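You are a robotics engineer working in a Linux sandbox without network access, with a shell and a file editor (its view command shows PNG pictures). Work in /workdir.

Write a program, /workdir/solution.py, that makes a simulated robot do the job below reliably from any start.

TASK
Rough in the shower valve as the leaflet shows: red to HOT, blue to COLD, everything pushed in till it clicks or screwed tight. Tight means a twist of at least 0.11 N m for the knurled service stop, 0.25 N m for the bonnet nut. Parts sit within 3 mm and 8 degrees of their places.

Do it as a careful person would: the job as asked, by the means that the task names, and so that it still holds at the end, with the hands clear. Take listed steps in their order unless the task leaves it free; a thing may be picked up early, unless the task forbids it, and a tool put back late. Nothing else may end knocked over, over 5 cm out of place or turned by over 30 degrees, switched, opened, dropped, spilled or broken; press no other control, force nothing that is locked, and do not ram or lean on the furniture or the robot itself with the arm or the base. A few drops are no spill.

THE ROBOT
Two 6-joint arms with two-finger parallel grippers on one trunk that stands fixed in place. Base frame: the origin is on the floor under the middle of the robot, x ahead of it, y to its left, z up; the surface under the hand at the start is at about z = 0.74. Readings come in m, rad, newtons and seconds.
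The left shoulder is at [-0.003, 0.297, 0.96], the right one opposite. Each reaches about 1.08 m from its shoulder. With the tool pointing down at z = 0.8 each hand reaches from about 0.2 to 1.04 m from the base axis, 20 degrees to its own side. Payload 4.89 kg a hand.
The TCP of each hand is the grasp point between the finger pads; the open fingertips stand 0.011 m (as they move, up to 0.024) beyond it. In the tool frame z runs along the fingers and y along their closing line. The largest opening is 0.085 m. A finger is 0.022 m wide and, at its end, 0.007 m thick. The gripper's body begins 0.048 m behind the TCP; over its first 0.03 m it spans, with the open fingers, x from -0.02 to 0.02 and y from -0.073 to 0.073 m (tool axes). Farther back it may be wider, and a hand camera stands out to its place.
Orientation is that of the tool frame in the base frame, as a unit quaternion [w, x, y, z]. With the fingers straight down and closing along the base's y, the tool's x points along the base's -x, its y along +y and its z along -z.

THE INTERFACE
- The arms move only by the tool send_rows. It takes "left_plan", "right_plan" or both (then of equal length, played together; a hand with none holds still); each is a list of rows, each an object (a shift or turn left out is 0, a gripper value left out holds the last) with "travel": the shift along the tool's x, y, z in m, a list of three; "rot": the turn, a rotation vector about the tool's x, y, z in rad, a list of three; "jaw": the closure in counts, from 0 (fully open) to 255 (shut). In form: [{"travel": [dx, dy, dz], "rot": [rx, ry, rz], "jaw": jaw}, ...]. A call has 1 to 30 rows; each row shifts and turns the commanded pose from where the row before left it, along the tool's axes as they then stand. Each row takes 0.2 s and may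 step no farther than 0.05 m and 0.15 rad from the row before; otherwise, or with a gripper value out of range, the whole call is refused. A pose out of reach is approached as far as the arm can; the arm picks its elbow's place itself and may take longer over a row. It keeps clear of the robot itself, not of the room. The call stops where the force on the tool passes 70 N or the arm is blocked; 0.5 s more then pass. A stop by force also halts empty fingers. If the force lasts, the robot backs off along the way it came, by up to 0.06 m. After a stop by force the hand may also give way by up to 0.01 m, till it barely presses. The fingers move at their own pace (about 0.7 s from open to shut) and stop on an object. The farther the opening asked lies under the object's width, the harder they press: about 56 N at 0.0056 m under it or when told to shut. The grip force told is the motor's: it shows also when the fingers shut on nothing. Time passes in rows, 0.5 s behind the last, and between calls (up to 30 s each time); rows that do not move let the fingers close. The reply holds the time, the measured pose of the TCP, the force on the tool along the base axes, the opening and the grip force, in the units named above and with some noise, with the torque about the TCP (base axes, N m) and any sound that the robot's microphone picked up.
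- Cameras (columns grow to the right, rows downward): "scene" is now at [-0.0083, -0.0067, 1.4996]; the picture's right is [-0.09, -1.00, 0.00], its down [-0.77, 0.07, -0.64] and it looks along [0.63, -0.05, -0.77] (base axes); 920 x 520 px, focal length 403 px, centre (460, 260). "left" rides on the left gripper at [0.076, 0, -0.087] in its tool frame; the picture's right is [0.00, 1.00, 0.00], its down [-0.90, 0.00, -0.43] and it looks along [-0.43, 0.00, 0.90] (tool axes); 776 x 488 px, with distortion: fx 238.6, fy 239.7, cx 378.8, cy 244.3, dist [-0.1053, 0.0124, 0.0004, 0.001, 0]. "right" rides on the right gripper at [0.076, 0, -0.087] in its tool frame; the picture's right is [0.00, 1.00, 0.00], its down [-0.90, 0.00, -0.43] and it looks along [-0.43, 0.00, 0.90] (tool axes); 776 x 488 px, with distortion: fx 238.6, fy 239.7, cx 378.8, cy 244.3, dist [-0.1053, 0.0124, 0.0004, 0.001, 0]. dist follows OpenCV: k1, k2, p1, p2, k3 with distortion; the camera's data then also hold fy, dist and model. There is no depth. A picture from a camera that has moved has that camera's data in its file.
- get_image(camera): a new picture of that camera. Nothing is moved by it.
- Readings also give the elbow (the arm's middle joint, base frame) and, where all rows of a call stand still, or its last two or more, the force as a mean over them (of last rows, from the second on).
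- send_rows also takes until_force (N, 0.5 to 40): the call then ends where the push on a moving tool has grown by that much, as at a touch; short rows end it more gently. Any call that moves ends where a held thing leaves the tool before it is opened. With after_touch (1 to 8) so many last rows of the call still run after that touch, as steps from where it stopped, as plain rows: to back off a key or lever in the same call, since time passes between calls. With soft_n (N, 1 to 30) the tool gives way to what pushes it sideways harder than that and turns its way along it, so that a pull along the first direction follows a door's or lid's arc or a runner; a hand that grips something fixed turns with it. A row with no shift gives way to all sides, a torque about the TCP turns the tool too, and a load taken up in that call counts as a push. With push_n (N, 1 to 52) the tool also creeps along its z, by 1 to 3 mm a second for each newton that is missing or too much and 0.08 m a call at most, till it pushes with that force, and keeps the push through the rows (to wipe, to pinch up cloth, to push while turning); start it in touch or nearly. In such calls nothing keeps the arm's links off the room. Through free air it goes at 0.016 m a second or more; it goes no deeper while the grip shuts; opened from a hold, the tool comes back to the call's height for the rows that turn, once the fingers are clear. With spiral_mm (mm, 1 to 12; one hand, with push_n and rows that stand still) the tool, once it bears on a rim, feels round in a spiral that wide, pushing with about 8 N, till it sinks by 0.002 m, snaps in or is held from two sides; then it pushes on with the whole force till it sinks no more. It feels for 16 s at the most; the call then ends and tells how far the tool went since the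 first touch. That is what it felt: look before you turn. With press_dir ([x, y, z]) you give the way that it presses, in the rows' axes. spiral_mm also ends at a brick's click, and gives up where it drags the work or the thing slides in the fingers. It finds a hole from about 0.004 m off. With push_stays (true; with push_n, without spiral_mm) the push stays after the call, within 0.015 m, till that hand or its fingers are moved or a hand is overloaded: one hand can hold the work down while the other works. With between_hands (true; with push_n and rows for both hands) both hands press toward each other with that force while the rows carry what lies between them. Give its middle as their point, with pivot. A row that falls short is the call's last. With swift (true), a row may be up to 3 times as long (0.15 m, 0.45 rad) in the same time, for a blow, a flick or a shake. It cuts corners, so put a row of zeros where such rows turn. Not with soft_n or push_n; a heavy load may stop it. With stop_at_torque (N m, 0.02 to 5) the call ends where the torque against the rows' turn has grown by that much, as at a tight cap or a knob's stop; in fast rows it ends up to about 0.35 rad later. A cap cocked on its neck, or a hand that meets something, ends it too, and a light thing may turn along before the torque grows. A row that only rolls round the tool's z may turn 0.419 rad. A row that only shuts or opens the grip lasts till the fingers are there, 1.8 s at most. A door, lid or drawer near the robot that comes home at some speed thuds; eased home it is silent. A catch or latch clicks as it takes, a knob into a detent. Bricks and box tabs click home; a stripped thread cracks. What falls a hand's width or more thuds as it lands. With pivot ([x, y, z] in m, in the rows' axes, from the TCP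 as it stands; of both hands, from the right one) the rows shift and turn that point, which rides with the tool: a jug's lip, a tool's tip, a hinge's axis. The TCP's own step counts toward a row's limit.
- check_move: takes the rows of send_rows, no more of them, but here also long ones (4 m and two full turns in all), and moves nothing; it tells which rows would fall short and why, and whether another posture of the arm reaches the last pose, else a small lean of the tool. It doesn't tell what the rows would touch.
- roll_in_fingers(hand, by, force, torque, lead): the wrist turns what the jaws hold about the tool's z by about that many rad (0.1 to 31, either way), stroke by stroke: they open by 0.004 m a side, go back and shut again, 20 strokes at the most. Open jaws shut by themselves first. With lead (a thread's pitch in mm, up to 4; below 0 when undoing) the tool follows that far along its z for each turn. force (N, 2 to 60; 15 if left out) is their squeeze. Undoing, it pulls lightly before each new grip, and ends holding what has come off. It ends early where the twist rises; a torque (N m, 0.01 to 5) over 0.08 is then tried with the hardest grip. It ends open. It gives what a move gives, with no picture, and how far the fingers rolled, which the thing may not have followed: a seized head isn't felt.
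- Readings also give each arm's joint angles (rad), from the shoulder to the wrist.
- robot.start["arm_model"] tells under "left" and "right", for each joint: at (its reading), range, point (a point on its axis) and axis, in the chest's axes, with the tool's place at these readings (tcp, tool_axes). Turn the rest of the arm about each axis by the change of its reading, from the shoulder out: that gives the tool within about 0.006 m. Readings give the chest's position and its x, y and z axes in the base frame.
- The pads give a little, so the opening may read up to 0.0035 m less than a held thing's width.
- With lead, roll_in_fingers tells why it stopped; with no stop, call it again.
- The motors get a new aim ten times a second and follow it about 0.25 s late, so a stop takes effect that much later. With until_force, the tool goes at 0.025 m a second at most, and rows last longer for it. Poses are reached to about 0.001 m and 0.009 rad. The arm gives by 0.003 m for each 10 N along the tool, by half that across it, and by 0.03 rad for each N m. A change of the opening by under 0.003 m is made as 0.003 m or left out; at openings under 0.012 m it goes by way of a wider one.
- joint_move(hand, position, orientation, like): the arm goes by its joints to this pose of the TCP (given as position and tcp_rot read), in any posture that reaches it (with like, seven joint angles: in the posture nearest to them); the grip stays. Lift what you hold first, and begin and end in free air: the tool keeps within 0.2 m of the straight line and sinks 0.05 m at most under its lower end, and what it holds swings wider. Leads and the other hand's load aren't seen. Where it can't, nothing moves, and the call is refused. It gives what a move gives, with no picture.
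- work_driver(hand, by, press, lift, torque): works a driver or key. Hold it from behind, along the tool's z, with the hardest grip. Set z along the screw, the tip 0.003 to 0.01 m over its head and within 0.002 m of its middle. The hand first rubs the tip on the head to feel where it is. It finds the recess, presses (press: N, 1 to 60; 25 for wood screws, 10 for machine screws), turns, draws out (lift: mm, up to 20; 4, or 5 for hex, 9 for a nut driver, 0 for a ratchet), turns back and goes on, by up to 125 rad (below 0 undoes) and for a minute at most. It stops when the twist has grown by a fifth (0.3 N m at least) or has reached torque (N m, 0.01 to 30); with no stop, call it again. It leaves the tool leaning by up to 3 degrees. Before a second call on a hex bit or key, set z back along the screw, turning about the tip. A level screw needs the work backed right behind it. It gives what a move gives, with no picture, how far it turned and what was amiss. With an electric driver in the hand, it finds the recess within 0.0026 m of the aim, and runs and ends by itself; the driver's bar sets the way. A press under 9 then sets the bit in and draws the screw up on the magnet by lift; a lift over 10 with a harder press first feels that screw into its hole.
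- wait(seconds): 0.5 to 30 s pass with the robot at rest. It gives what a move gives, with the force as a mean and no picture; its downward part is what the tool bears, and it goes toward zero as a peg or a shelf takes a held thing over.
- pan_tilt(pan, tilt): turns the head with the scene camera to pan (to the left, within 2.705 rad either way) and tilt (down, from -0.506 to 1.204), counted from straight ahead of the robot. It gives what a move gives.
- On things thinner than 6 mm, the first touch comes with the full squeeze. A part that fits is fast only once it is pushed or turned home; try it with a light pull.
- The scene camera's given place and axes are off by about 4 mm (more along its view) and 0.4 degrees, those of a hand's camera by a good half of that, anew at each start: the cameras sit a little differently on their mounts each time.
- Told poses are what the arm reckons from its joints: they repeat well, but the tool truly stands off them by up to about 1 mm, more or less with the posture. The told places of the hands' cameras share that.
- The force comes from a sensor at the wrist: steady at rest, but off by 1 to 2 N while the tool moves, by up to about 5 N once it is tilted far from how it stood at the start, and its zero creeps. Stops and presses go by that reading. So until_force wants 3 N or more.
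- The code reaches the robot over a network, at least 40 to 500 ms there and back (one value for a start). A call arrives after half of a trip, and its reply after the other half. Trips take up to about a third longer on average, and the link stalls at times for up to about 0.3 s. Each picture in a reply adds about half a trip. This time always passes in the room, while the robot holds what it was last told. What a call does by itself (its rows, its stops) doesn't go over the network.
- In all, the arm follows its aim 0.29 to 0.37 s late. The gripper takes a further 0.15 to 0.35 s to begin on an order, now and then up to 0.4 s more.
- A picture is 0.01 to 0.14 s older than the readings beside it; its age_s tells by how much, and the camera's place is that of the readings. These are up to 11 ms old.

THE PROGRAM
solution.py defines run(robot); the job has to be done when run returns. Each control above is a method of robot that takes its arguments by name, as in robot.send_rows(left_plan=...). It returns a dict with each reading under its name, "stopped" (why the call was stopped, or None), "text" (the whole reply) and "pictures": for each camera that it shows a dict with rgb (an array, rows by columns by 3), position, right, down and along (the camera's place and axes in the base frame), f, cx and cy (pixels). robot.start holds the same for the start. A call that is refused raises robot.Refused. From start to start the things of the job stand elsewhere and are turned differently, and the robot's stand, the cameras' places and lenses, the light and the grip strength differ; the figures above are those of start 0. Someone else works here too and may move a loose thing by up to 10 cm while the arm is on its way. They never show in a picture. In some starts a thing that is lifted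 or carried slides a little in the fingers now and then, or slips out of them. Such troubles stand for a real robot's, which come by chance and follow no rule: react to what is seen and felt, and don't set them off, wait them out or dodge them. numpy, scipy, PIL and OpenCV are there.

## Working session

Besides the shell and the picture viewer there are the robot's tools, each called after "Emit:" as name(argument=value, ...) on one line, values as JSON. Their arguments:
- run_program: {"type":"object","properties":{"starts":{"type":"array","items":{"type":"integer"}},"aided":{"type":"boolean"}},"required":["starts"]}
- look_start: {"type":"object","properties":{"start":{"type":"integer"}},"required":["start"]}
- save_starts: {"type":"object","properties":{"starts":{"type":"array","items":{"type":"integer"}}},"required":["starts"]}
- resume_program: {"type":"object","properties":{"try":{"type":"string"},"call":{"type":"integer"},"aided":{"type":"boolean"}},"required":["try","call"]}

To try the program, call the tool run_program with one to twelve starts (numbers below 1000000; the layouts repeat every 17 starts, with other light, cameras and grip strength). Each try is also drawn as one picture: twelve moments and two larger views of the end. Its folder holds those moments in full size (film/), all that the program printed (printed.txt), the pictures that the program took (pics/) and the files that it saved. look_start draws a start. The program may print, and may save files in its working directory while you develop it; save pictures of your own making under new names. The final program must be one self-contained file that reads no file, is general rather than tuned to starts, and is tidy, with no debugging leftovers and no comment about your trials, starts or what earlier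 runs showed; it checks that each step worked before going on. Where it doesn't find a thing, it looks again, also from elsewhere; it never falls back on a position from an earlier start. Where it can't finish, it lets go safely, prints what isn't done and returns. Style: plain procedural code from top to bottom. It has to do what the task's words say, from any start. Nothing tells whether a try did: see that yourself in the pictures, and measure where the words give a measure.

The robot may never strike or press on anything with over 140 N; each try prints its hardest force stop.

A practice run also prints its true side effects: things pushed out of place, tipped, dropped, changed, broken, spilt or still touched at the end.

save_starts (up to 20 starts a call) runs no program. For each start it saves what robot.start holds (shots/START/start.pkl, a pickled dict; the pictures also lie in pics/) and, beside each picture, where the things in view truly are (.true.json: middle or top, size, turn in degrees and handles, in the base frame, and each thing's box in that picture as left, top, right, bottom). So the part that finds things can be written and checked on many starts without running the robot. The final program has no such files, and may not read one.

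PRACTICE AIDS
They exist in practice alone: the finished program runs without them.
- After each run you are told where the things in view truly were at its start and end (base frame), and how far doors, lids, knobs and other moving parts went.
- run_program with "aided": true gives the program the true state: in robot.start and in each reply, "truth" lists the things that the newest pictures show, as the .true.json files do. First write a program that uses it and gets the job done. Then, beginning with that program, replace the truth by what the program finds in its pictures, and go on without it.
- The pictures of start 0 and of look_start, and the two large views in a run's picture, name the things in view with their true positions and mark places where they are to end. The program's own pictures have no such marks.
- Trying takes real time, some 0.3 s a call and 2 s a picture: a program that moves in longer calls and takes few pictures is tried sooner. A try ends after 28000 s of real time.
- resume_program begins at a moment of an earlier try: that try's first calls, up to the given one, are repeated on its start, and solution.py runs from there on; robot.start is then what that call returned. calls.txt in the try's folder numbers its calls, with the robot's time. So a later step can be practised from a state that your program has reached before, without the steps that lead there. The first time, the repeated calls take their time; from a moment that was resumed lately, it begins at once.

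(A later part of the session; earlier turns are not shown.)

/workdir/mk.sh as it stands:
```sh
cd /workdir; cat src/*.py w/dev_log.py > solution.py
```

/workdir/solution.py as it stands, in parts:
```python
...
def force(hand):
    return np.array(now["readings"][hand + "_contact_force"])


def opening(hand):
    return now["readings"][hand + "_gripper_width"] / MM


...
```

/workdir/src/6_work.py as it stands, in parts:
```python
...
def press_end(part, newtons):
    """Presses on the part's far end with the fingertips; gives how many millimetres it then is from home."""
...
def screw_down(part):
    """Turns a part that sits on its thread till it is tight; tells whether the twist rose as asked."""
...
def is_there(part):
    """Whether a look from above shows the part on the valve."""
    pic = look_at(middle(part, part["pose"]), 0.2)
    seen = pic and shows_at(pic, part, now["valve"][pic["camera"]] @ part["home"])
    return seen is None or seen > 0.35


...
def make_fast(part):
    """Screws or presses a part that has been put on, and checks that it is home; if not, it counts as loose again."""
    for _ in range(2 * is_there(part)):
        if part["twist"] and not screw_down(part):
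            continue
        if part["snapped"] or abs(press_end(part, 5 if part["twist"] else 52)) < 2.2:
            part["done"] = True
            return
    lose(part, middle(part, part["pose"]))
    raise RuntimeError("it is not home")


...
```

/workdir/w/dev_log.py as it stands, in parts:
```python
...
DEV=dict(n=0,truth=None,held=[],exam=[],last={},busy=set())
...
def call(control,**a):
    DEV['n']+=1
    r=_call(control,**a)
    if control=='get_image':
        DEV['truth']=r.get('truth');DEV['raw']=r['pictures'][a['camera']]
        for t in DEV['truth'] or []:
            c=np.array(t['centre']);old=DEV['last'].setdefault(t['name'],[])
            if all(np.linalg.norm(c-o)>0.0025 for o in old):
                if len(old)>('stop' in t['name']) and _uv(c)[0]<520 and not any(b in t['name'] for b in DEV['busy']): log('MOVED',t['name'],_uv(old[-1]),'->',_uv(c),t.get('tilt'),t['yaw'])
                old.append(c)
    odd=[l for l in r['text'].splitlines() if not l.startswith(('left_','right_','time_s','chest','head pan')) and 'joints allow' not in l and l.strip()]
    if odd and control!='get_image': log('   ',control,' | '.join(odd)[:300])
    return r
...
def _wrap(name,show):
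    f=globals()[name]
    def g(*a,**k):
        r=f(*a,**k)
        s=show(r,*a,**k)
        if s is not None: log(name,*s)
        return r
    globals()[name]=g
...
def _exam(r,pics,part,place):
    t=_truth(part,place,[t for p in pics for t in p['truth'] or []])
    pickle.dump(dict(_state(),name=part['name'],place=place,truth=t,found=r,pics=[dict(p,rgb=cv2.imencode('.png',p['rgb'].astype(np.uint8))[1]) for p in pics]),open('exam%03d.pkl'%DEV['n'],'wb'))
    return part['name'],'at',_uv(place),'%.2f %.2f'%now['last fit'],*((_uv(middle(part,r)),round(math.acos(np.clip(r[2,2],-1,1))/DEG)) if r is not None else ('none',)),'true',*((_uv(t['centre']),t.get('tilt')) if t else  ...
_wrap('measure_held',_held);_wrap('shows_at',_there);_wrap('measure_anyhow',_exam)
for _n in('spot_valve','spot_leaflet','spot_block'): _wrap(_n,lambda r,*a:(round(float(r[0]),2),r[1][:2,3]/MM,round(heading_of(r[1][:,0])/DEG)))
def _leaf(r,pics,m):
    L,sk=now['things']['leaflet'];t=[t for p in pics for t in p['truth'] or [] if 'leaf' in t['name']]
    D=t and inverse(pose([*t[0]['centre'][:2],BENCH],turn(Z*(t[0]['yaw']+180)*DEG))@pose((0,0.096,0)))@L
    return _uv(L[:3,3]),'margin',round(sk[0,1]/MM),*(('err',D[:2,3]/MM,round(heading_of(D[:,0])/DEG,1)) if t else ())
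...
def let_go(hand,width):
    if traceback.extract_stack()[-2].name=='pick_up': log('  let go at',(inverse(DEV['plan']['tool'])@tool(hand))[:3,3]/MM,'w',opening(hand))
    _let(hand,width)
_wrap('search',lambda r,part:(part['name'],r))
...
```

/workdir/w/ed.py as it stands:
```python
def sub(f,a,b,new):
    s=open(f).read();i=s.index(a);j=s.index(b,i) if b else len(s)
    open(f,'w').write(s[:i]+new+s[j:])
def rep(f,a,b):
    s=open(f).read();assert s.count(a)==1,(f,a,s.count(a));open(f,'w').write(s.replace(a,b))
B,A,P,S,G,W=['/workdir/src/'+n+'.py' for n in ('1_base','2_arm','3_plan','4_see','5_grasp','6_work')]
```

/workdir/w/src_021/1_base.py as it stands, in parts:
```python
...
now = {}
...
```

```bash
cd /workdir && python - <<'E'
exec(open('w/ed.py').read())
rep(W,'''    for _ in range(2 * is_there(part)):
        if part["twist"] and not screw_down(part):
            continue
        if part["snapped"] or abs(press_end(part, 5 if part["twist"] else 52)) < 2.2:
''','''    presses = (5, 5) if part["twist"] else (35, 50) if part["kind"] == "cartridge" else (50, 50)
    for newtons in presses if is_there(part) else ():
        if part["twist"] and not screw_down(part):
            continue
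        if part["snapped"] or abs(press_end(part, newtons)) < 2.2:
''')
rep('w/dev_log.py','def _leaf(r,pics,m):\n','def _leaf(r,pics,*m):\n    if "leaflet" not in now["things"]: return (r,)\n')
rep('w/dev_log.py',"and 'joints allow' not in l","and 'joints allow' not in l and 'stops so far' not in l")
E
cat w/dev_inject.py; cat src/2_arm.py src/3_plan.py
```

```text
DEV['dropped']=set()
_move=move
def move(hand,way,step=0.045,**o):
    h=now['held'][hand]
    if h and traceback.extract_stack()[-2].name=='travel' and h[0]['name'] not in DEV['dropped'] and len(way)>5:
        DEV['dropped'].add(h[0]['name'])
        rng=np.random.default_rng(int(now['readings']['time_s']*10))
        k=int(rng.uniform(0.15,0.95)*len(way))+1
        _move(hand,way[:k],step)
        log('INJECT drop',h[0]['name'],_uv(middle(h[0],tool(hand)@h[1])))
        set_fingers(hand,opening(hand)+8);set_fingers(hand,0)
        return False
    return _move(hand,way,step,**o)
_do=do_step
def do_step(part):
    try: _do(part)
    except RuntimeError as e:
        log('FAILED',part['name'],e)

# ---------------------------------------------------------------- the arms

def learn_arm(start):
    """Reads the links' lengths off the left arm's model; the right arm is its mirror image."""
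    model = start["arm_model"]["left"]
    point, axis = np.array(model["point"]), np.array(model["axis"])
    upper, fore = np.linalg.norm(np.cross(point[3:5] - point[2:4], axis[1]), axis=1)
    now["arm"] = dict(base=point[0] + start["chest position"], upper=upper, fore=fore,
                      offset=(point[0] - point[5]) @ axis[1], wrist=(point[6] - point[5]) @ axis[5],
                      tool=(point[5] - model["tcp"]) @ axis[6])


def mirrored(hand, T):
    flip = np.array([1, SIDE[hand], 1, 1])
    return T * flip * flip[:, None]


def joints_for(hand, T):
    """The six joint angles for a tool pose, elbow up, as for the left arm; None if out of range."""
    arm = now["arm"]
    T = mirrored(hand, T)
    x, y, z = T[:3, :3].T
    p = T[:3, 3] - arm["tool"] * z - arm["base"]
    away = math.hypot(p[0], p[1])
    if away < 0.19:
        return None
    swing = heading_of(p) + math.asin(arm["offset"] / away)
    out = level(swing)
    pitch = math.atan2(-z @ out, -z[2])
    link = math.cos(pitch) * out - math.sin(pitch) * Z
    p = p - arm["wrist"] * link
    cosine = ((p @ out) ** 2 + p[2] ** 2 - arm["upper"] ** 2 - arm["fore"] ** 2) / (2 * arm["upper"] * arm["fore"])
    if abs(cosine) > 1:
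        return None
    elbow = math.acos(cosine)
    shoulder = math.atan2(p @ out, p[2]) - math.atan2(arm["fore"] * math.sin(elbow), arm["upper"] + arm["fore"] * cosine)
    return np.array([-swing, shoulder, elbow, shoulder + elbow - pitch, math.acos(-z @ level(swing + 90 * DEG)),
                     math.atan2(-link @ y, -link @ x)])


def arm_at(hand, q):
    """The tool pose at these joint angles, and the arm's corners from the shoulder to the wrist."""
    arm = now["arm"]
    out, side = level(-q[0]), level(90 * DEG - q[0])
    pitch = q[1] + q[2] - q[3]
    link = math.cos(pitch) * out - math.sin(pitch) * Z
    z = -math.sin(q[4]) * (math.sin(pitch) * out + math.cos(pitch) * Z) - math.cos(q[4]) * side
    elbow = arm["base"] + arm["upper"] * (math.sin(q[1]) * out + math.cos(q[1]) * Z)
    end = elbow + arm["fore"] * (math.sin(q[1] + q[2]) * out + math.cos(q[1] + q[2]) * Z)
    aside = -arm["offset"] * side
    corners = np.array([arm["base"] + aside, elbow + aside, elbow, end, end + aside, end + aside + arm["wrist"] * link])
    T = rolled(pose(corners[-1] + arm["tool"] * z, np.column_stack([-link, np.cross(link, z), z])), -q[5])
    return mirrored(hand, T), corners * (1, SIDE[hand], 1)


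def call(control, **arguments):
    reply = getattr(now["robot"], control)(**arguments)
    if "left_position" in reply:
        now["readings"] = reply
    now["snaps"] += any(line.startswith("heard") and ("snap" in line or "click" in line)
                        for line in reply["text"].splitlines())
    return reply


def tool(hand):
    w, x, y, z = now["readings"][hand + "_tcp_rot"]
    return pose(now["readings"][hand + "_position"], Rotation.from_quat([x, y, z, w]).as_matrix())


def force(hand):
    return np.array(now["readings"][hand + "_contact_force"])


def opening(hand):
    return now["readings"][hand + "_gripper_width"] / MM


def finger_reach(width):
    """How far the fingertips stand beyond the TCP at an opening, both in millimetres."""
    return float(np.interp(width, [0, 11, 25, 45, 65, 85], [23.5, 23.7, 23.1, 21.2, 17.0, 10.5]))


def set_fingers(hand, width):
    jaw = int(np.clip(round((85.3 - width) / 0.335), 0, 255))
    call("send_rows", **{hand + "_plan": [{"jaw": jaw}]})


def between(A, B, step, spin=0.14):
    """Poses on the straight way from A (left out) to B."""
    shift, rotvec = B[:3, 3] - A[:3, 3], rotvec_of(A[:3, :3].T @ B[:3, :3])
    n = max(1, math.ceil(np.linalg.norm(shift) / step), math.ceil(np.linalg.norm(rotvec) / spin))
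    return [pose(A[:3, 3] + shift * k / n, A[:3, :3] @ turn(rotvec * k / n)) for k in range(1, n + 1)]


def move(hand, way, step=0.045, **options):
    """Moves through the poses of way, and tells whether it got to their end."""
    poses = [now["aim"][hand]]
    for T in way:
        poses += between(poses[-1], T, step)
    changes = [inverse(A) @ B for A, B in zip(poses, poses[1:])]
    rows = [{"travel": D[:3, 3].tolist(), "rot": rotvec_of(D[:3, :3]).tolist()} for D in changes]
    for first in range(0, len(rows), 30):
        reply = call("send_rows", **{hand + "_plan": rows[first:first + 30]}, **options)
        if reply["stopped"] or "out of reach" in reply["text"]:
            now["aim"][hand] = tool(hand)
            return False
    now["aim"][hand] = poses[-1]
    return True


def settle(hand, T, point=(0, 0, 0)):
    """In free air, trims the pose until the given point of the tool is where T wants it."""
    for _ in range(3):
        miss = placed(T, point) - placed(tool(hand), point)
        twist = rotvec_of(tool(hand)[:3, :3].T @ T[:3, :3])
        if np.linalg.norm(twist) > 0.013:
            now["aim"][hand] = tool(hand)
        elif abs(miss).max() > 0.65 * MM:
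            now["aim"][hand] = shifted(T, -np.round(miss / MM) * MM)
        else:
            return
        move(hand, [T])


# ---------------------------------------------------------------- free space and ways through it

def hand_balls(width):
    """Balls (x, y, z, radius) that fill the gripper, its camera and the wrist, in the tool's frame."""
    tip, pad = finger_reach(width), width / 2
    finger = [(x, pad + 3.5, tip - back, 3.5) for x in (-7.5, 0, 7.5) for back in (3.5, 10, 17)]
    for x in (-1, 1):
        finger += [(5 * x, pad + 8, tip - 27, 8), (6 * x, pad + 16, tip - 43, 13), (8 * x, pad + 23, tip - 55, 13),
                   (8 * x, pad / 2 + 42, -62, 15), (8 * x, 60, -85, 15)]
    finger.append((0, 20, -72, 24))
    body = [(0, 0, -100, 41), (0, 0, -140, 44), (0, 0, -190, 48), (0, 0, -255, 62), (50, 0, -112, 26), (81, 0, -98, 31)]
    return np.vstack([finger, np.multiply(finger, (1, -1, 1, 1)), body]) * MM


def part_balls(part, grip):
    """Balls along a held part, in the tool's frame."""
    along = np.linspace(0, part["length"], int(part["length"] / 0.012) + 2)
    radii = [max(np.hypot(*part["skin"][abs(part["skin"][:, 2] - s) < 0.006, :2].T)) for s in along]
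    return np.column_stack([placed(grip, along[:, None] * Z), radii])


def lowest(T, balls):
    return (placed(T, balls[:, :3])[:, 2] - balls[:, 3]).min()


def surroundings(hand, without=None):
    """A search tree over the surfaces of everything that is known to stand on the bench."""
    clouds = [placed(now["valve"][hand], now["valve skin"])]
    clouds += [placed(T, points) for T, points in now["things"].values()]
    clouds += [placed(part["pose"], part["skin"]) for part in now["parts"]
               if part is not without and part["pose"] is not None]
    return cKDTree(np.vstack(clouds))


def posture(hand, T):
    """The joint angles for T if they are well within range and keep off the robot, bench and roof; else None."""
    q = joints_for(hand, T)
    if q is None or not (0.22 < q[2] < 2.66 and -1 < q[3] < 4.6 and 0.4 < q[4] < 2.74 and abs(q[5]) < 2.98):
        return None
    corners = arm_at(hand, q)[1]
    wrist = corners[3:]
    low = np.vstack([wrist - 0.04 * Z, placed(T, [(0, 0, 0), (0.081, 0, -0.098)])])
    under_roof = placed(inverse(now["valve"][hand]), corners) @ (0, 1, -0.9) > -0.80
    own_base = np.hypot(*(wrist - now["arm"]["base"] * (1, SIDE[hand], 1))[:, :2].T).min()
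    links = np.vstack([wrist, low[-2:], (corners[2] + corners[3]) / 2])
    other_arm = np.linalg.norm(links[:, None] - now["parked arm"][OTHER[hand]], axis=2).min()
    if (own_base < 0.14 or other_arm < 0.17 or wrist[:, 2].min() < BENCH + 0.095 or not under_roof.all()
            or ((low[:, 0] < 0.25) & (low[:, 2] < 0.86)).any()):
        return None
    return q


def clearance(hand, T, balls, tree):
    """The least gap between the hand or wrist and the surroundings; below zero if the arm can't go there."""
    q = posture(hand, T)
    if q is None:
        return -1
    centres = np.vstack([placed(T, balls[:, :3]), arm_at(hand, q)[1][3:5]])
    radii = np.append(balls[:, 3], (0.065, 0.065))
    camera = placed(T, (0.081, 0, -0.098))[2] - 0.034 - BENCH
    if (centres[:, 2] - radii).min() < now["valve"][hand][2, 3] + MM:
        return -1
    return min((tree.query(centres, distance_upper_bound=0.09)[0] - radii).min(), camera, 0.025)


def strain(hand, poses, width, tree, gap):
    """How awkward it is to work in these poses; infinite if one is out of reach or leaves less than gap."""
    worst = 0.0
    balls = hand_balls(width)
    for T in poses:
        q, room = joints_for(hand, T), clearance(hand, T, balls, tree)
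        if room < gap:
            return math.inf
        worst = max(worst, 2 * max(0, 0.55 - q[2]) + 2 * max(0, q[2] - 2.5) + max(0, abs(q[5]) - 2.6)
                    + 0.03 * abs(q[5]) + 120 * max(0, 3 * gap - room) + setbacks_at(T))
    return worst


def easiest(ways, touched=None):
    """Of several ways for shut fingers, the hand and the way with the least strain; (None, None) if none will do."""
    trees = {hand: surroundings(hand, touched) for hand in HANDS}
    cost, hand, way = min(((strain(hand, way, 0, trees[hand], 2 * MM) + lean_of(way[0]), hand, way)
                           for hand in HANDS for way in ways), key=lambda option: option[0])
    return (hand, way) if cost < math.inf else (None, None)


def raised(hand, T, height):
    """T lifted to a height, and drawn in or out as far as the arm needs for that."""
    out = unit((T[:3, 3] - now["arm"]["base"] * (1, SIDE[hand], 1)) * (1, 1, 0))
    rise = max(0.0, height - T[2, 3])
    for slope in (0, -0.2, 0.2, -0.5, 0.5, -1, -2):
        lifted = shifted(T, rise * (Z + slope * out))
        if posture(hand, lifted) is not None:
            return lifted
    return shifted(T, rise * Z)


def swing(hand, A, B, step=0.03):
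    """Poses from A to B by way of the joints, which keeps the wrist within its range."""
    qa, qb = joints_for(hand, A), joints_for(hand, B)
    if qa is None or qb is None:
        return between(A, B, step)
    n = max(1, math.ceil(abs(qb - qa).max() / 0.11), math.ceil(np.linalg.norm(B[:3, 3] - A[:3, 3]) / step))
    way = [arm_at(hand, qa + (qb - qa) * k / n)[0] for k in range(1, n)]
    for k, T in enumerate(way, 1):
        T[2, 3] = A[2, 3] + (B[2, 3] - A[2, 3]) * k / n
    return way + [B]


def low_way(hand, start, goal, load, tree):
    """Poses that carry a part straight from above start to above goal, no higher than it takes; or None."""
    part, grip = now["held"][hand]
    way = [start] + swing(hand, start, goal, 0.015)
    centres = np.linspace(middle(part, start @ grip), middle(part, goal @ grip), len(way))
    heights = []
    for k, (T, centre) in enumerate(zip(way, centres)):
        T = shifted(T, (centre - middle(part, T @ grip)) * (1, 1, 0))
        least = T[2, 3] + BENCH + 0.03 - lowest(T, load)
        least = least if 0 < k < len(way) - 1 else max(least, T[2, 3])
        way[k] = shifted(T, -T[2, 3] * Z)
        heights.append(next((height for height in least + np.arange(0, 0.2, 0.008)
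                             if clearance(hand, shifted(way[k], height * Z), load, tree) > 0.016), None))
    if None in heights:
        return None
    heights = np.max([heights, heights[:1] + heights[:-1], heights[1:] + heights[-1:]], axis=0)
    heights = np.minimum(np.maximum.accumulate(heights), np.maximum.accumulate(heights[::-1])[::-1])
    return [shifted(T, height * Z) for T, height in zip(way, heights)]


def way_between(hand, start, goal):
    """A clear way up, across and down, or None."""
    part, grip = now["held"][hand] or (None, None)
    tree = surroundings(hand, part)
    fingers = hand_balls(opening(hand))
    load = np.vstack([fingers, part_balls(part, grip)]) if part else fingers
    ways = [low_way(hand, start, goal, load, tree)] if part else []
    for height in BENCH + np.array([0.12, 0.15, 0.18, 0.21, 0.25, 0.30]):
        up = raised(hand, start, height)
        ways.append([up] + swing(hand, up, raised(hand, goal, height)))
    for way in filter(None, ways):
        upright = [T for T in between(start, way[0], 0.02) + between(goal, way[-1], 0.02)
                   if min(np.linalg.norm(T[:3, 3] - end[:3, 3]) for end in (start, goal)) > 0.02]
        if (all(clearance(hand, T, load, tree) > 0.012 for T in way[1:-1])
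                and all(clearance(hand, T, fingers, tree) > 0 for T in upright)):
            return way + [goal]
    return None


def way_to(hand, goal):
    """A clear way to goal, if need be by a detour; or None."""
    way = way_between(hand, now["aim"][hand], goal)
    for via in (pose(placed(now["valve"][hand], (0, 0.03, 0.26)), pointing_down(0)), parking(hand)):
        if way is None:
            first, second = way_between(hand, now["aim"][hand], via), way_between(hand, via, goal)
            way = first and second and first + second
    return way


def setback(T, text):
    """Notes that working from a pose went wrong, so that the next plan prefers another."""
    now["setbacks"].append(T)
    return RuntimeError(text)


def setbacks_at(T):
    return sum((abs(T - earlier) < (0.1, 0.1, 0.1, 0.006)).all() for earlier in now["setbacks"])


def travel(hand, goal):
    """Takes the hand to goal round whatever stands on the bench, gently if it carries a part."""
    park(OTHER[hand])
    if np.linalg.norm((tool(hand) - now["aim"][hand])[:3, 3]) > 5 * MM:
        now["aim"][hand] = tool(hand)
    way = way_to(hand, goal)
    if way is None:
        raise setback(goal, "there is no clear way for the %s hand" % hand)
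    if not move(hand, way, 0.018 if now["held"][hand] else 0.045):
        if now["held"][hand] and opening(hand) < 5:
            raise RuntimeError("it slipped out of the fingers")
        raise setback(goal, "the %s hand was stopped on its way" % hand)


def parking(hand):
    angle = 60 * DEG if hand == "left" else -10 * DEG
    return pose(now["arm"]["base"] * (1, SIDE[hand], 1) + 0.36 * level(angle) + 0.09 * Z, pointing_down(angle))


def park(hand):
    goal = parking(hand)
    if np.linalg.norm(tool(hand)[:3, 3] - goal[:3, 3]) > 0.02:
        up = raised(hand, now["aim"][hand], BENCH + 0.25)
        move(hand, way_to(hand, goal) or [up] + swing(hand, up, goal))


def viewpoints(hand, target, distance):
    """Free tool poses whose camera has target in clear view, each with the direction it looks in."""
    tree = surroundings(hand)
    sight = unit((-0.15, 0, 1))
    found = []
    for heading, tilt in itertools.product(range(0, 360, 30), (0, -20, 20, -35, 35, -50)):
        axes = pointing_down(heading * DEG, tilt * DEG)
        T = pose(target - axes @ (np.array([0.076, 0, -0.087]) + distance * sight), axes)
        if T[2, 3] > BENCH + 0.055 and not setbacks_at(T) and strain(hand, [T], opening(hand), tree, 0.012) < math.inf:
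            found.append((T, axes @ sight))
    return found


def best_view(hand, target, distance):
    """The viewpoint that looks most nearly straight down on target, with its cost; None if there is none."""
    wrist = SIDE[hand] * now["readings"][hand + "_joint angles"][6]
    for farther in (0, 0.04, 0.09):
        views = [(math.acos(-sight[2]) + 0.04 * abs(joints_for(hand, T)[5] - wrist) + 3 * farther, T)
                 for T, sight in viewpoints(hand, target, distance + farther)]
        for view in sorted(views, key=lambda view: view[0])[:4]:
            if way_to(hand, view[1]):
                return view
    return None


def varied_views(hand, target, distance, count):
    """Viewpoints that differ from each other as much as they can."""
    views = []
    for farther in (0, 0.05, 0.12):
        if len(views) < 3 * count:
            views += [T for T, sight in viewpoints(hand, target, distance + farther)
                      if lean_of(T) < 40 * DEG or farther]
    chosen = sorted(views, key=lean_of)[:1]
    while views and len(chosen) < count:
        chosen.append(max(views, key=lambda T: min(np.linalg.norm(T[:3, :3] - C[:3, :3]) for C in chosen)))
    return sorted(chosen, key=lambda T: joints_for(hand, T)[5])
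```

```bash
cd /workdir && sed -n 312,520p src/4_see.py; cat w/odd.sh
```

```text
def discounted(pic, known, paints):
    """A copy of the picture with evidence for these paints, which says little where a known thing has a like paint."""
    shown, far = expected(pic, known)
    area, hues = work_area(pic), unit(TONE[:, 1:])
    layers = {}
    for paint in paints:
        alike = hues @ hues[PAINT[paint]] > 0.72
        alike[[PAINT["bench"], PAINT["board"], PAINT["print"]]] = False, False, True
        layers[paint] = np.minimum(evidence(pic, paint), np.where(alike[shown], UNTOLD, area)).astype(np.float32)
    ground = np.maximum(evidence(pic, "bench"), shown > 0).astype(np.float32)
    return dict(pic, layers=layers, far=far, ground=ground)


def colour_scores(pics, part, centres, axes):
    """For many middles and axes of the part: how well each of its paints shows there and not beside, at most 1."""
    total = weights = 0
    for pic in pics:
        sight = unit(eye_of(pic)[:3, 3] - centres)
        cosine = np.clip((sight * axes).sum(1), -1, 1)
        aside = unit(sight - cosine[:, None] * axes)
        aspect = np.round(np.arccos(cosine) / ASPECT).astype(int)
        points = centres[:, None, None] + part["spots"][aspect] @ np.stack([aside, np.cross(axes, aside), axes], 1)[:, None]
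        pixels = project(pic, points)
        behind, inside = hidden(pic, points, pixels), in_view(pic, pixels)
        for k, paint in enumerate(part["paints"]):
            values = np.where(behind[:, k], UNTOLD, sample(pic["layers"][paint], pixels[:, k]))
            on, beside = np.split(np.where(inside[:, k], values, np.repeat((0, 0.8), 48)), 2, axis=1)
            fit = on.mean(1) - 0.8 * np.maximum(beside - UNTOLD, 0).mean(1) / (1 - UNTOLD)
            weight = part["weights"][aspect, k]
            unseen = np.maximum(0, 0.7 * part["weights"][:, k].mean() - weight)
            total = total + weight * np.log(0.1 + 0.9 * np.maximum(fit, 0)) + unseen * math.log(0.15)
            weights = weights + weight + unseen
    return np.exp(total / weights)


def best_match(pics, part, centres, axes, shifts, swings):
    """Improves on guesses of the part's middle and axis, varying them in the given directions; gives (score, pose)."""
    chance = np.random.default_rng(0)
    for spread in 0.7 ** np.arange(2 + sum(shifts) + sum(swings)):
        best = np.argsort(-colour_scores(pics, part, centres, axes))[:4 + 4 * len(pics)].repeat(10)
        noise = spread * chance.normal(size=(2, len(best), 3)) * (np.arange(len(best)) % 10 > 0)[:, None]
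        centres = centres[best] + noise[0] * shifts * 0.4 * part["radius"]
        axes = unit(axes[best] + noise[1] * swings * min(0.4, 1.5 * part["radius"] / part["length"]))
    scores = colour_scores(pics, part, centres, axes)
    centre, axis = centres[scores.argmax()], axes[scores.argmax()]
    return scores.max(), pose(centre - axis * part["length"] / 2, axes_along(axis, Z if abs(axis[2]) < 0.7 else Y))


def sightings(pic, part, anyhow=False):
    """Each place where the picture may show the part, resting in its usual way or anyhow, as (score, pose)."""
    blobs = cv2.morphologyEx((pic["layers"][part["own"]] > 0.5).astype(np.uint8), cv2.MORPH_CLOSE, np.ones((5, 5)))
    _, _, stats, pixels = cv2.connectedComponentsWithStats(blobs)
    way, size = part["ways"][0], math.hypot(part["length"], 2 * part["radius"])
    places = at_height(pic, pixels, middle(part, resting(part, (0, 0), 0, way))[2])
    scale = pic["focal"][0] / ((places - eye_of(pic)[:3, 3]) @ eye_of(pic)[:3, 2])
    share = stats[:, 4] / scale ** 2 / (2 * part["length"] * part["radius"])
    swings = np.array((1, 1, 1) if anyhow else (0, 0, 0) if way else (1, 1, 0))
    noise = np.random.default_rng(0).normal(size=(2, 40 + 30 * sum(swings) ** 2, 3))
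    found = []
    for k in [k for k in np.argsort(abs(np.log(share / 0.8))) if k and 0.12 < share[k] < 4 and stats[k, 4] > 25][:9]:
        around = cv2.getRectSubPix(pic["ground"], (int(2 * size * scale[k]) + 1,) * 2, tuple(pixels[k]))
        if around.mean() > 0.1:
            score, T = best_match([pic], part, places[k] + noise[0] * (1, 1, 0) * 0.5 * part["radius"],
                                  unit(noise[1] * swings + 1e-3 * way * Z), (1, 1, 0), swings)
            found.append((score * min(1.0, 0.5 + 2.5 * around.mean()), T))
    return [(score, T) for score, T in found if score > FAINT]


def loose_parts():
    held = [holding[0] for holding in now["held"].values() if holding]
    return [part for part in now["parts"] if not part["on_valve"] and not any(part is other for other in held)]


def apart(part, A, B):
    return np.linalg.norm(middle(part, A) - middle(part, B))


def known_besides(part):
    return [other for other in now["parts"] if other is not part and other["score"] > SURE]


def note_parts(pic):
    """Brings the places of the loose parts up to date; the surest claim on a place wins."""
    parts = [part for part in loose_parts() if not part["tumbled"]]
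    fixed = [part for part in now["parts"] if part["on_valve"] or (part["tumbled"] and part["pose"] is not None)]
    pic = discounted(pic, fixed, {paint for part in parts for paint in part["paints"]})
    claims = []
    for part in parts:
        twins = [other["pose"] for other in parts
                 if other is not part and other["own"] == part["own"] and other["kind"] == part["kind"]]
        for score, T in sightings(pic, part):
            if all(twin is None or apart(part, T, twin) > 0.015 for twin in twins):
                claims.append((score, part, T, True))
        if part["pose"] is not None:
            pixels = project(pic, placed(part["pose"], part["skin"]))
            shown = sample(pic["open"].astype(np.float32), pixels[None]).mean() > 0.9
            near = np.linalg.norm((eye_of(pic) - part["pose"])[:2, 3]) < 0.16
            claims.append((part["score"] * (0.7 if shown and near else 1), part, part["pose"], False))
    for part in parts:
        part["pose"], part["score"] = None, 0
    taken = np.zeros((1, 3))
    for score, part, T, fresh in sorted(claims, key=lambda claim: -claim[0]):
        if score > FAINT and part["pose"] is None:
            points = placed(T, part["skin"])
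            on_bench = cKDTree(taken[:, :2]).query(points[:, :2], distance_upper_bound=0.01)[0] < 2 * MM
            in_picture = cKDTree(project(pic, taken)).query(project(pic, points), distance_upper_bound=9)[0] < 3
            if on_bench.mean() < 0.3 and not (fresh and in_picture.mean() > 0.6):
                part["pose"], part["score"] = T, score
                taken = np.vstack([taken, points])


def fit_part(pics, part, model, spread, reaches, past_fingers=True):
    T, _, share = fit_edges(pics, lambda eye: outline(part["faces"], eye, "bench", MM), lambda x: (model(x), np.eye(4)),
                            np.array(spread), reaches, past_fingers)
    return T, share


def matching_edges(pic, part, T, slack=0.4 * MM):
    return fit_part([pic], part, lambda x: shifted(T, x), [slack] * 3, (3, 2))[1]


def turn_to_marks(pics, part, T):
    """Rolls an upright cartridge's pose till x points from its red mark to the blue one. None if they don't show."""
    if part["kind"] != "cartridge" or lies(T):
        return T
    angles = np.arange(360) * DEG
    points = np.array([[r * level(angle) + 41 * Z for angle in angles] for r in (13.5, 14.5, 15.5)]) * MM
    votes = np.zeros(360)
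    for pic in pics:
        eye = (inverse(T) @ eye_of(pic))[:3, 3]
        sight = (points - eye).reshape(-1, 3)
        pixels = project(pic, placed(T, points))
        shown = cast(part["faces"], eye, unit(sight))[1] > np.linalg.norm(sight, axis=1) - MM
        for paint, offset in (("blue", 0), ("red", 180)):
            vote = (sample(evidence(pic, paint), pixels) - 0.15) * shown.reshape(3, 360) * in_view(pic, pixels)
            votes += np.roll(vote.mean(0), offset) / len(pics)
    window = np.clip((24 - abs(np.arange(-24, 25))) / 12, 0, 1)
    votes = np.convolve(np.tile(votes, 3), window, "same")[360:720]
    return rolled(T, angles[votes.argmax()]) if votes.max() > 6 else None


def measure_resting(pics, part):
    """The exact pose of a part on the bench in one hand's pictures; None if it isn't where it is thought to be."""
    T = shifted(resting(part, middle(part, part["pose"]), heading_of(part["pose"][:3, 2]) if lies(part["pose"]) else 0,
                        round(part["pose"][2, 2])), (now["valve"][pics[0]["camera"]][2, 3] - BENCH) * Z)
    centre = pose(middle(part, T))

    def model(x):
        return centre @ pose((x[0], x[1], 0), turn(x[2] * Z * lies(T))) @ inverse(centre) @ T

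    found, _ = fit_part(pics, part, model, (0.01, 0.01, 0.4), (8, 5, 3, 2))
    if matching_edges(pics[-1], part, found) < 0.4:
        return None
    return turn_to_marks(pics, part, found)


def measure_anyhow(pics, part, place):
    """The pose of a part that lies or leans anyhow near a place, from views from several sides; None if it isn't there."""
    pics = [discounted(pic, known_besides(part), part["paints"]) for pic in pics]
    steps = np.arange(-0.07, 0.071, 0.005)
    points = np.stack(np.meshgrid(place[0] + steps, place[1] + steps, BENCH + np.arange(0.008, 0.13, 0.005)), -1)
    points = points.reshape(len(steps), -1, 3)
    votes = sum(sample(cv2.GaussianBlur(pic["layers"][part["own"]], (0, 0), 3), project(pic, points)) for pic in pics)
    chance = np.random.default_rng(0)
    likely = points.reshape(-1, 3)[np.argsort(-votes.ravel())[:int(part["length"] * part["radius"] ** 2 / 3e-8)]]
    score, T = best_match(pics, part, chance.choice(likely, 2000), unit(chance.normal(size=(2000, 3))), (1, 1, 1), (1, 1, 1))
    centre = pose(Z * part["length"] / 2)
    found, share = fit_part(pics, part, lambda x: T @ centre @ pose(x[:3], turn((*x[3:], 0))) @ inverse(centre),
                            [0.004] * 3 + [0.2] * 2, (6, 4, 3, 2))
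    axis = found[:3, 2] * (-1 if part["kind"] == "ring" and found[2, 2] < 0 else 1)
    square = axis * ((1, 1, 0) if lies(found) else Z)
    axis = square if np.linalg.norm(square) > math.cos(4 * DEG) else axis
    found = pose(middle(part, found), axes_along(axis, found[:3, 1])) @ inverse(centre)
    now["last fit"] = score, share
    x, y, z = placed(inverse(now["valve"][pics[0]["camera"]]) @ found, part["skin"]).T / MM
    sunk = (18 * (abs(x) < 105) * (abs(y) < 65) - z).max() > 4
    return turn_to_marks(pics, part, found) if score > FAINT and score + share > 1 and not sunk else None


def measure_held(hand):
    """The held part's pose in the tool's frame, where it may have slid or swung, and the share of edges that match."""
    part, grip = now["held"][hand]
    pics, W = [picture(hand)], tool(hand)
    pads = pose(Z * (finger_reach(opening(hand)) - 6) * MM)
    T, share = max((fit_part(pics, part, lambda x: W @ pads @ pose(x[:3], turn(x[3] * Y)) @ inverse(pads) @ grip,
                             (0.0015, 0.0003, 0.0015, 0.07), reaches, past_fingers=False)
                    for reaches in ((20, 14, 10, 6, 4, 3, 2), (10, 6, 4, 3, 2))), key=lambda found: found[1])
    return inverse(W) @ T, share


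def shows_at(pic, part, T):
    """How much of the part's own paint shows where it should at T on the valve; None if that place is hidden."""
    eye = eye_of(pic)
    points = placed(T, part["skin"])
    rays, pixels = unit(points - eye[:3, 3]), project(pic, points)
    face, distance = cast(part["faces"], (inverse(T) @ eye)[:3, 3], rays @ T[:3, :3])
    shown = in_view(pic, pixels) & (face >= 0) & (part["faces"][face, 10] == PAINT[part["own"]])
    fitted = [(other["faces"], other["pose"]) for other in now["parts"] if other["on_valve"] and other is not part]
    for faces, at in fitted + [(valve_faces(), now["valve"][pic["camera"]])]:
        shown &= cast(faces, (inverse(at) @ eye)[:3, 3], rays @ at[:3, :3])[1] > distance
    return sample(evidence(pic, part["own"]), pixels[None, shown]).mean() if shown.mean() > 0.1 else None
#!/bin/sh
grep "PRINT\|MOVED\|stopped in\|Traceback\|thud\|crack\|margin 12\|search " "$@" | grep -v "changed by as much\|roughed in\|sank and bears" | sed 's/runs.[0-9]*_start//;s/.log.txt:/ /;s/\.\( \|]\)/\1/g;s/  */ /g;s/service //;s/supply //;s/; the commanded.*//' | cut -c1-150
```

```bash
cd /workdir && python - <<'E'
exec(open('w/ed.py').read())
rep(S,'''    now["last fit"] = score, share
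''','')
rep('w/dev_log.py',"'%.2f %.2f'%now['last fit']","'%.2f %.2f'%(DEV['bm'],DEV['fp'])")
rep('w/dev_log.py',"_wrap('measure_held',_held);","_wrap('best_match',lambda r,*a:DEV.update(bm=r[0]));_wrap('fit_part',lambda r,*a,**k:DEV.update(fp=r[1]))\n_wrap('measure_held',_held);")
rep('w/dev_log.py',"'w',opening(hand))\n    _let","'w',opening(hand),'F',force(hand))\n    _let")
E
sh mk.sh; python -m pyflakes solution.py 2>/dev/null | head; python -c "import ast;ast.parse(open('solution.py').read())"; mkdir -p w/src_022; cp src/*.py w/src_022/
```

```text
(no output)
```

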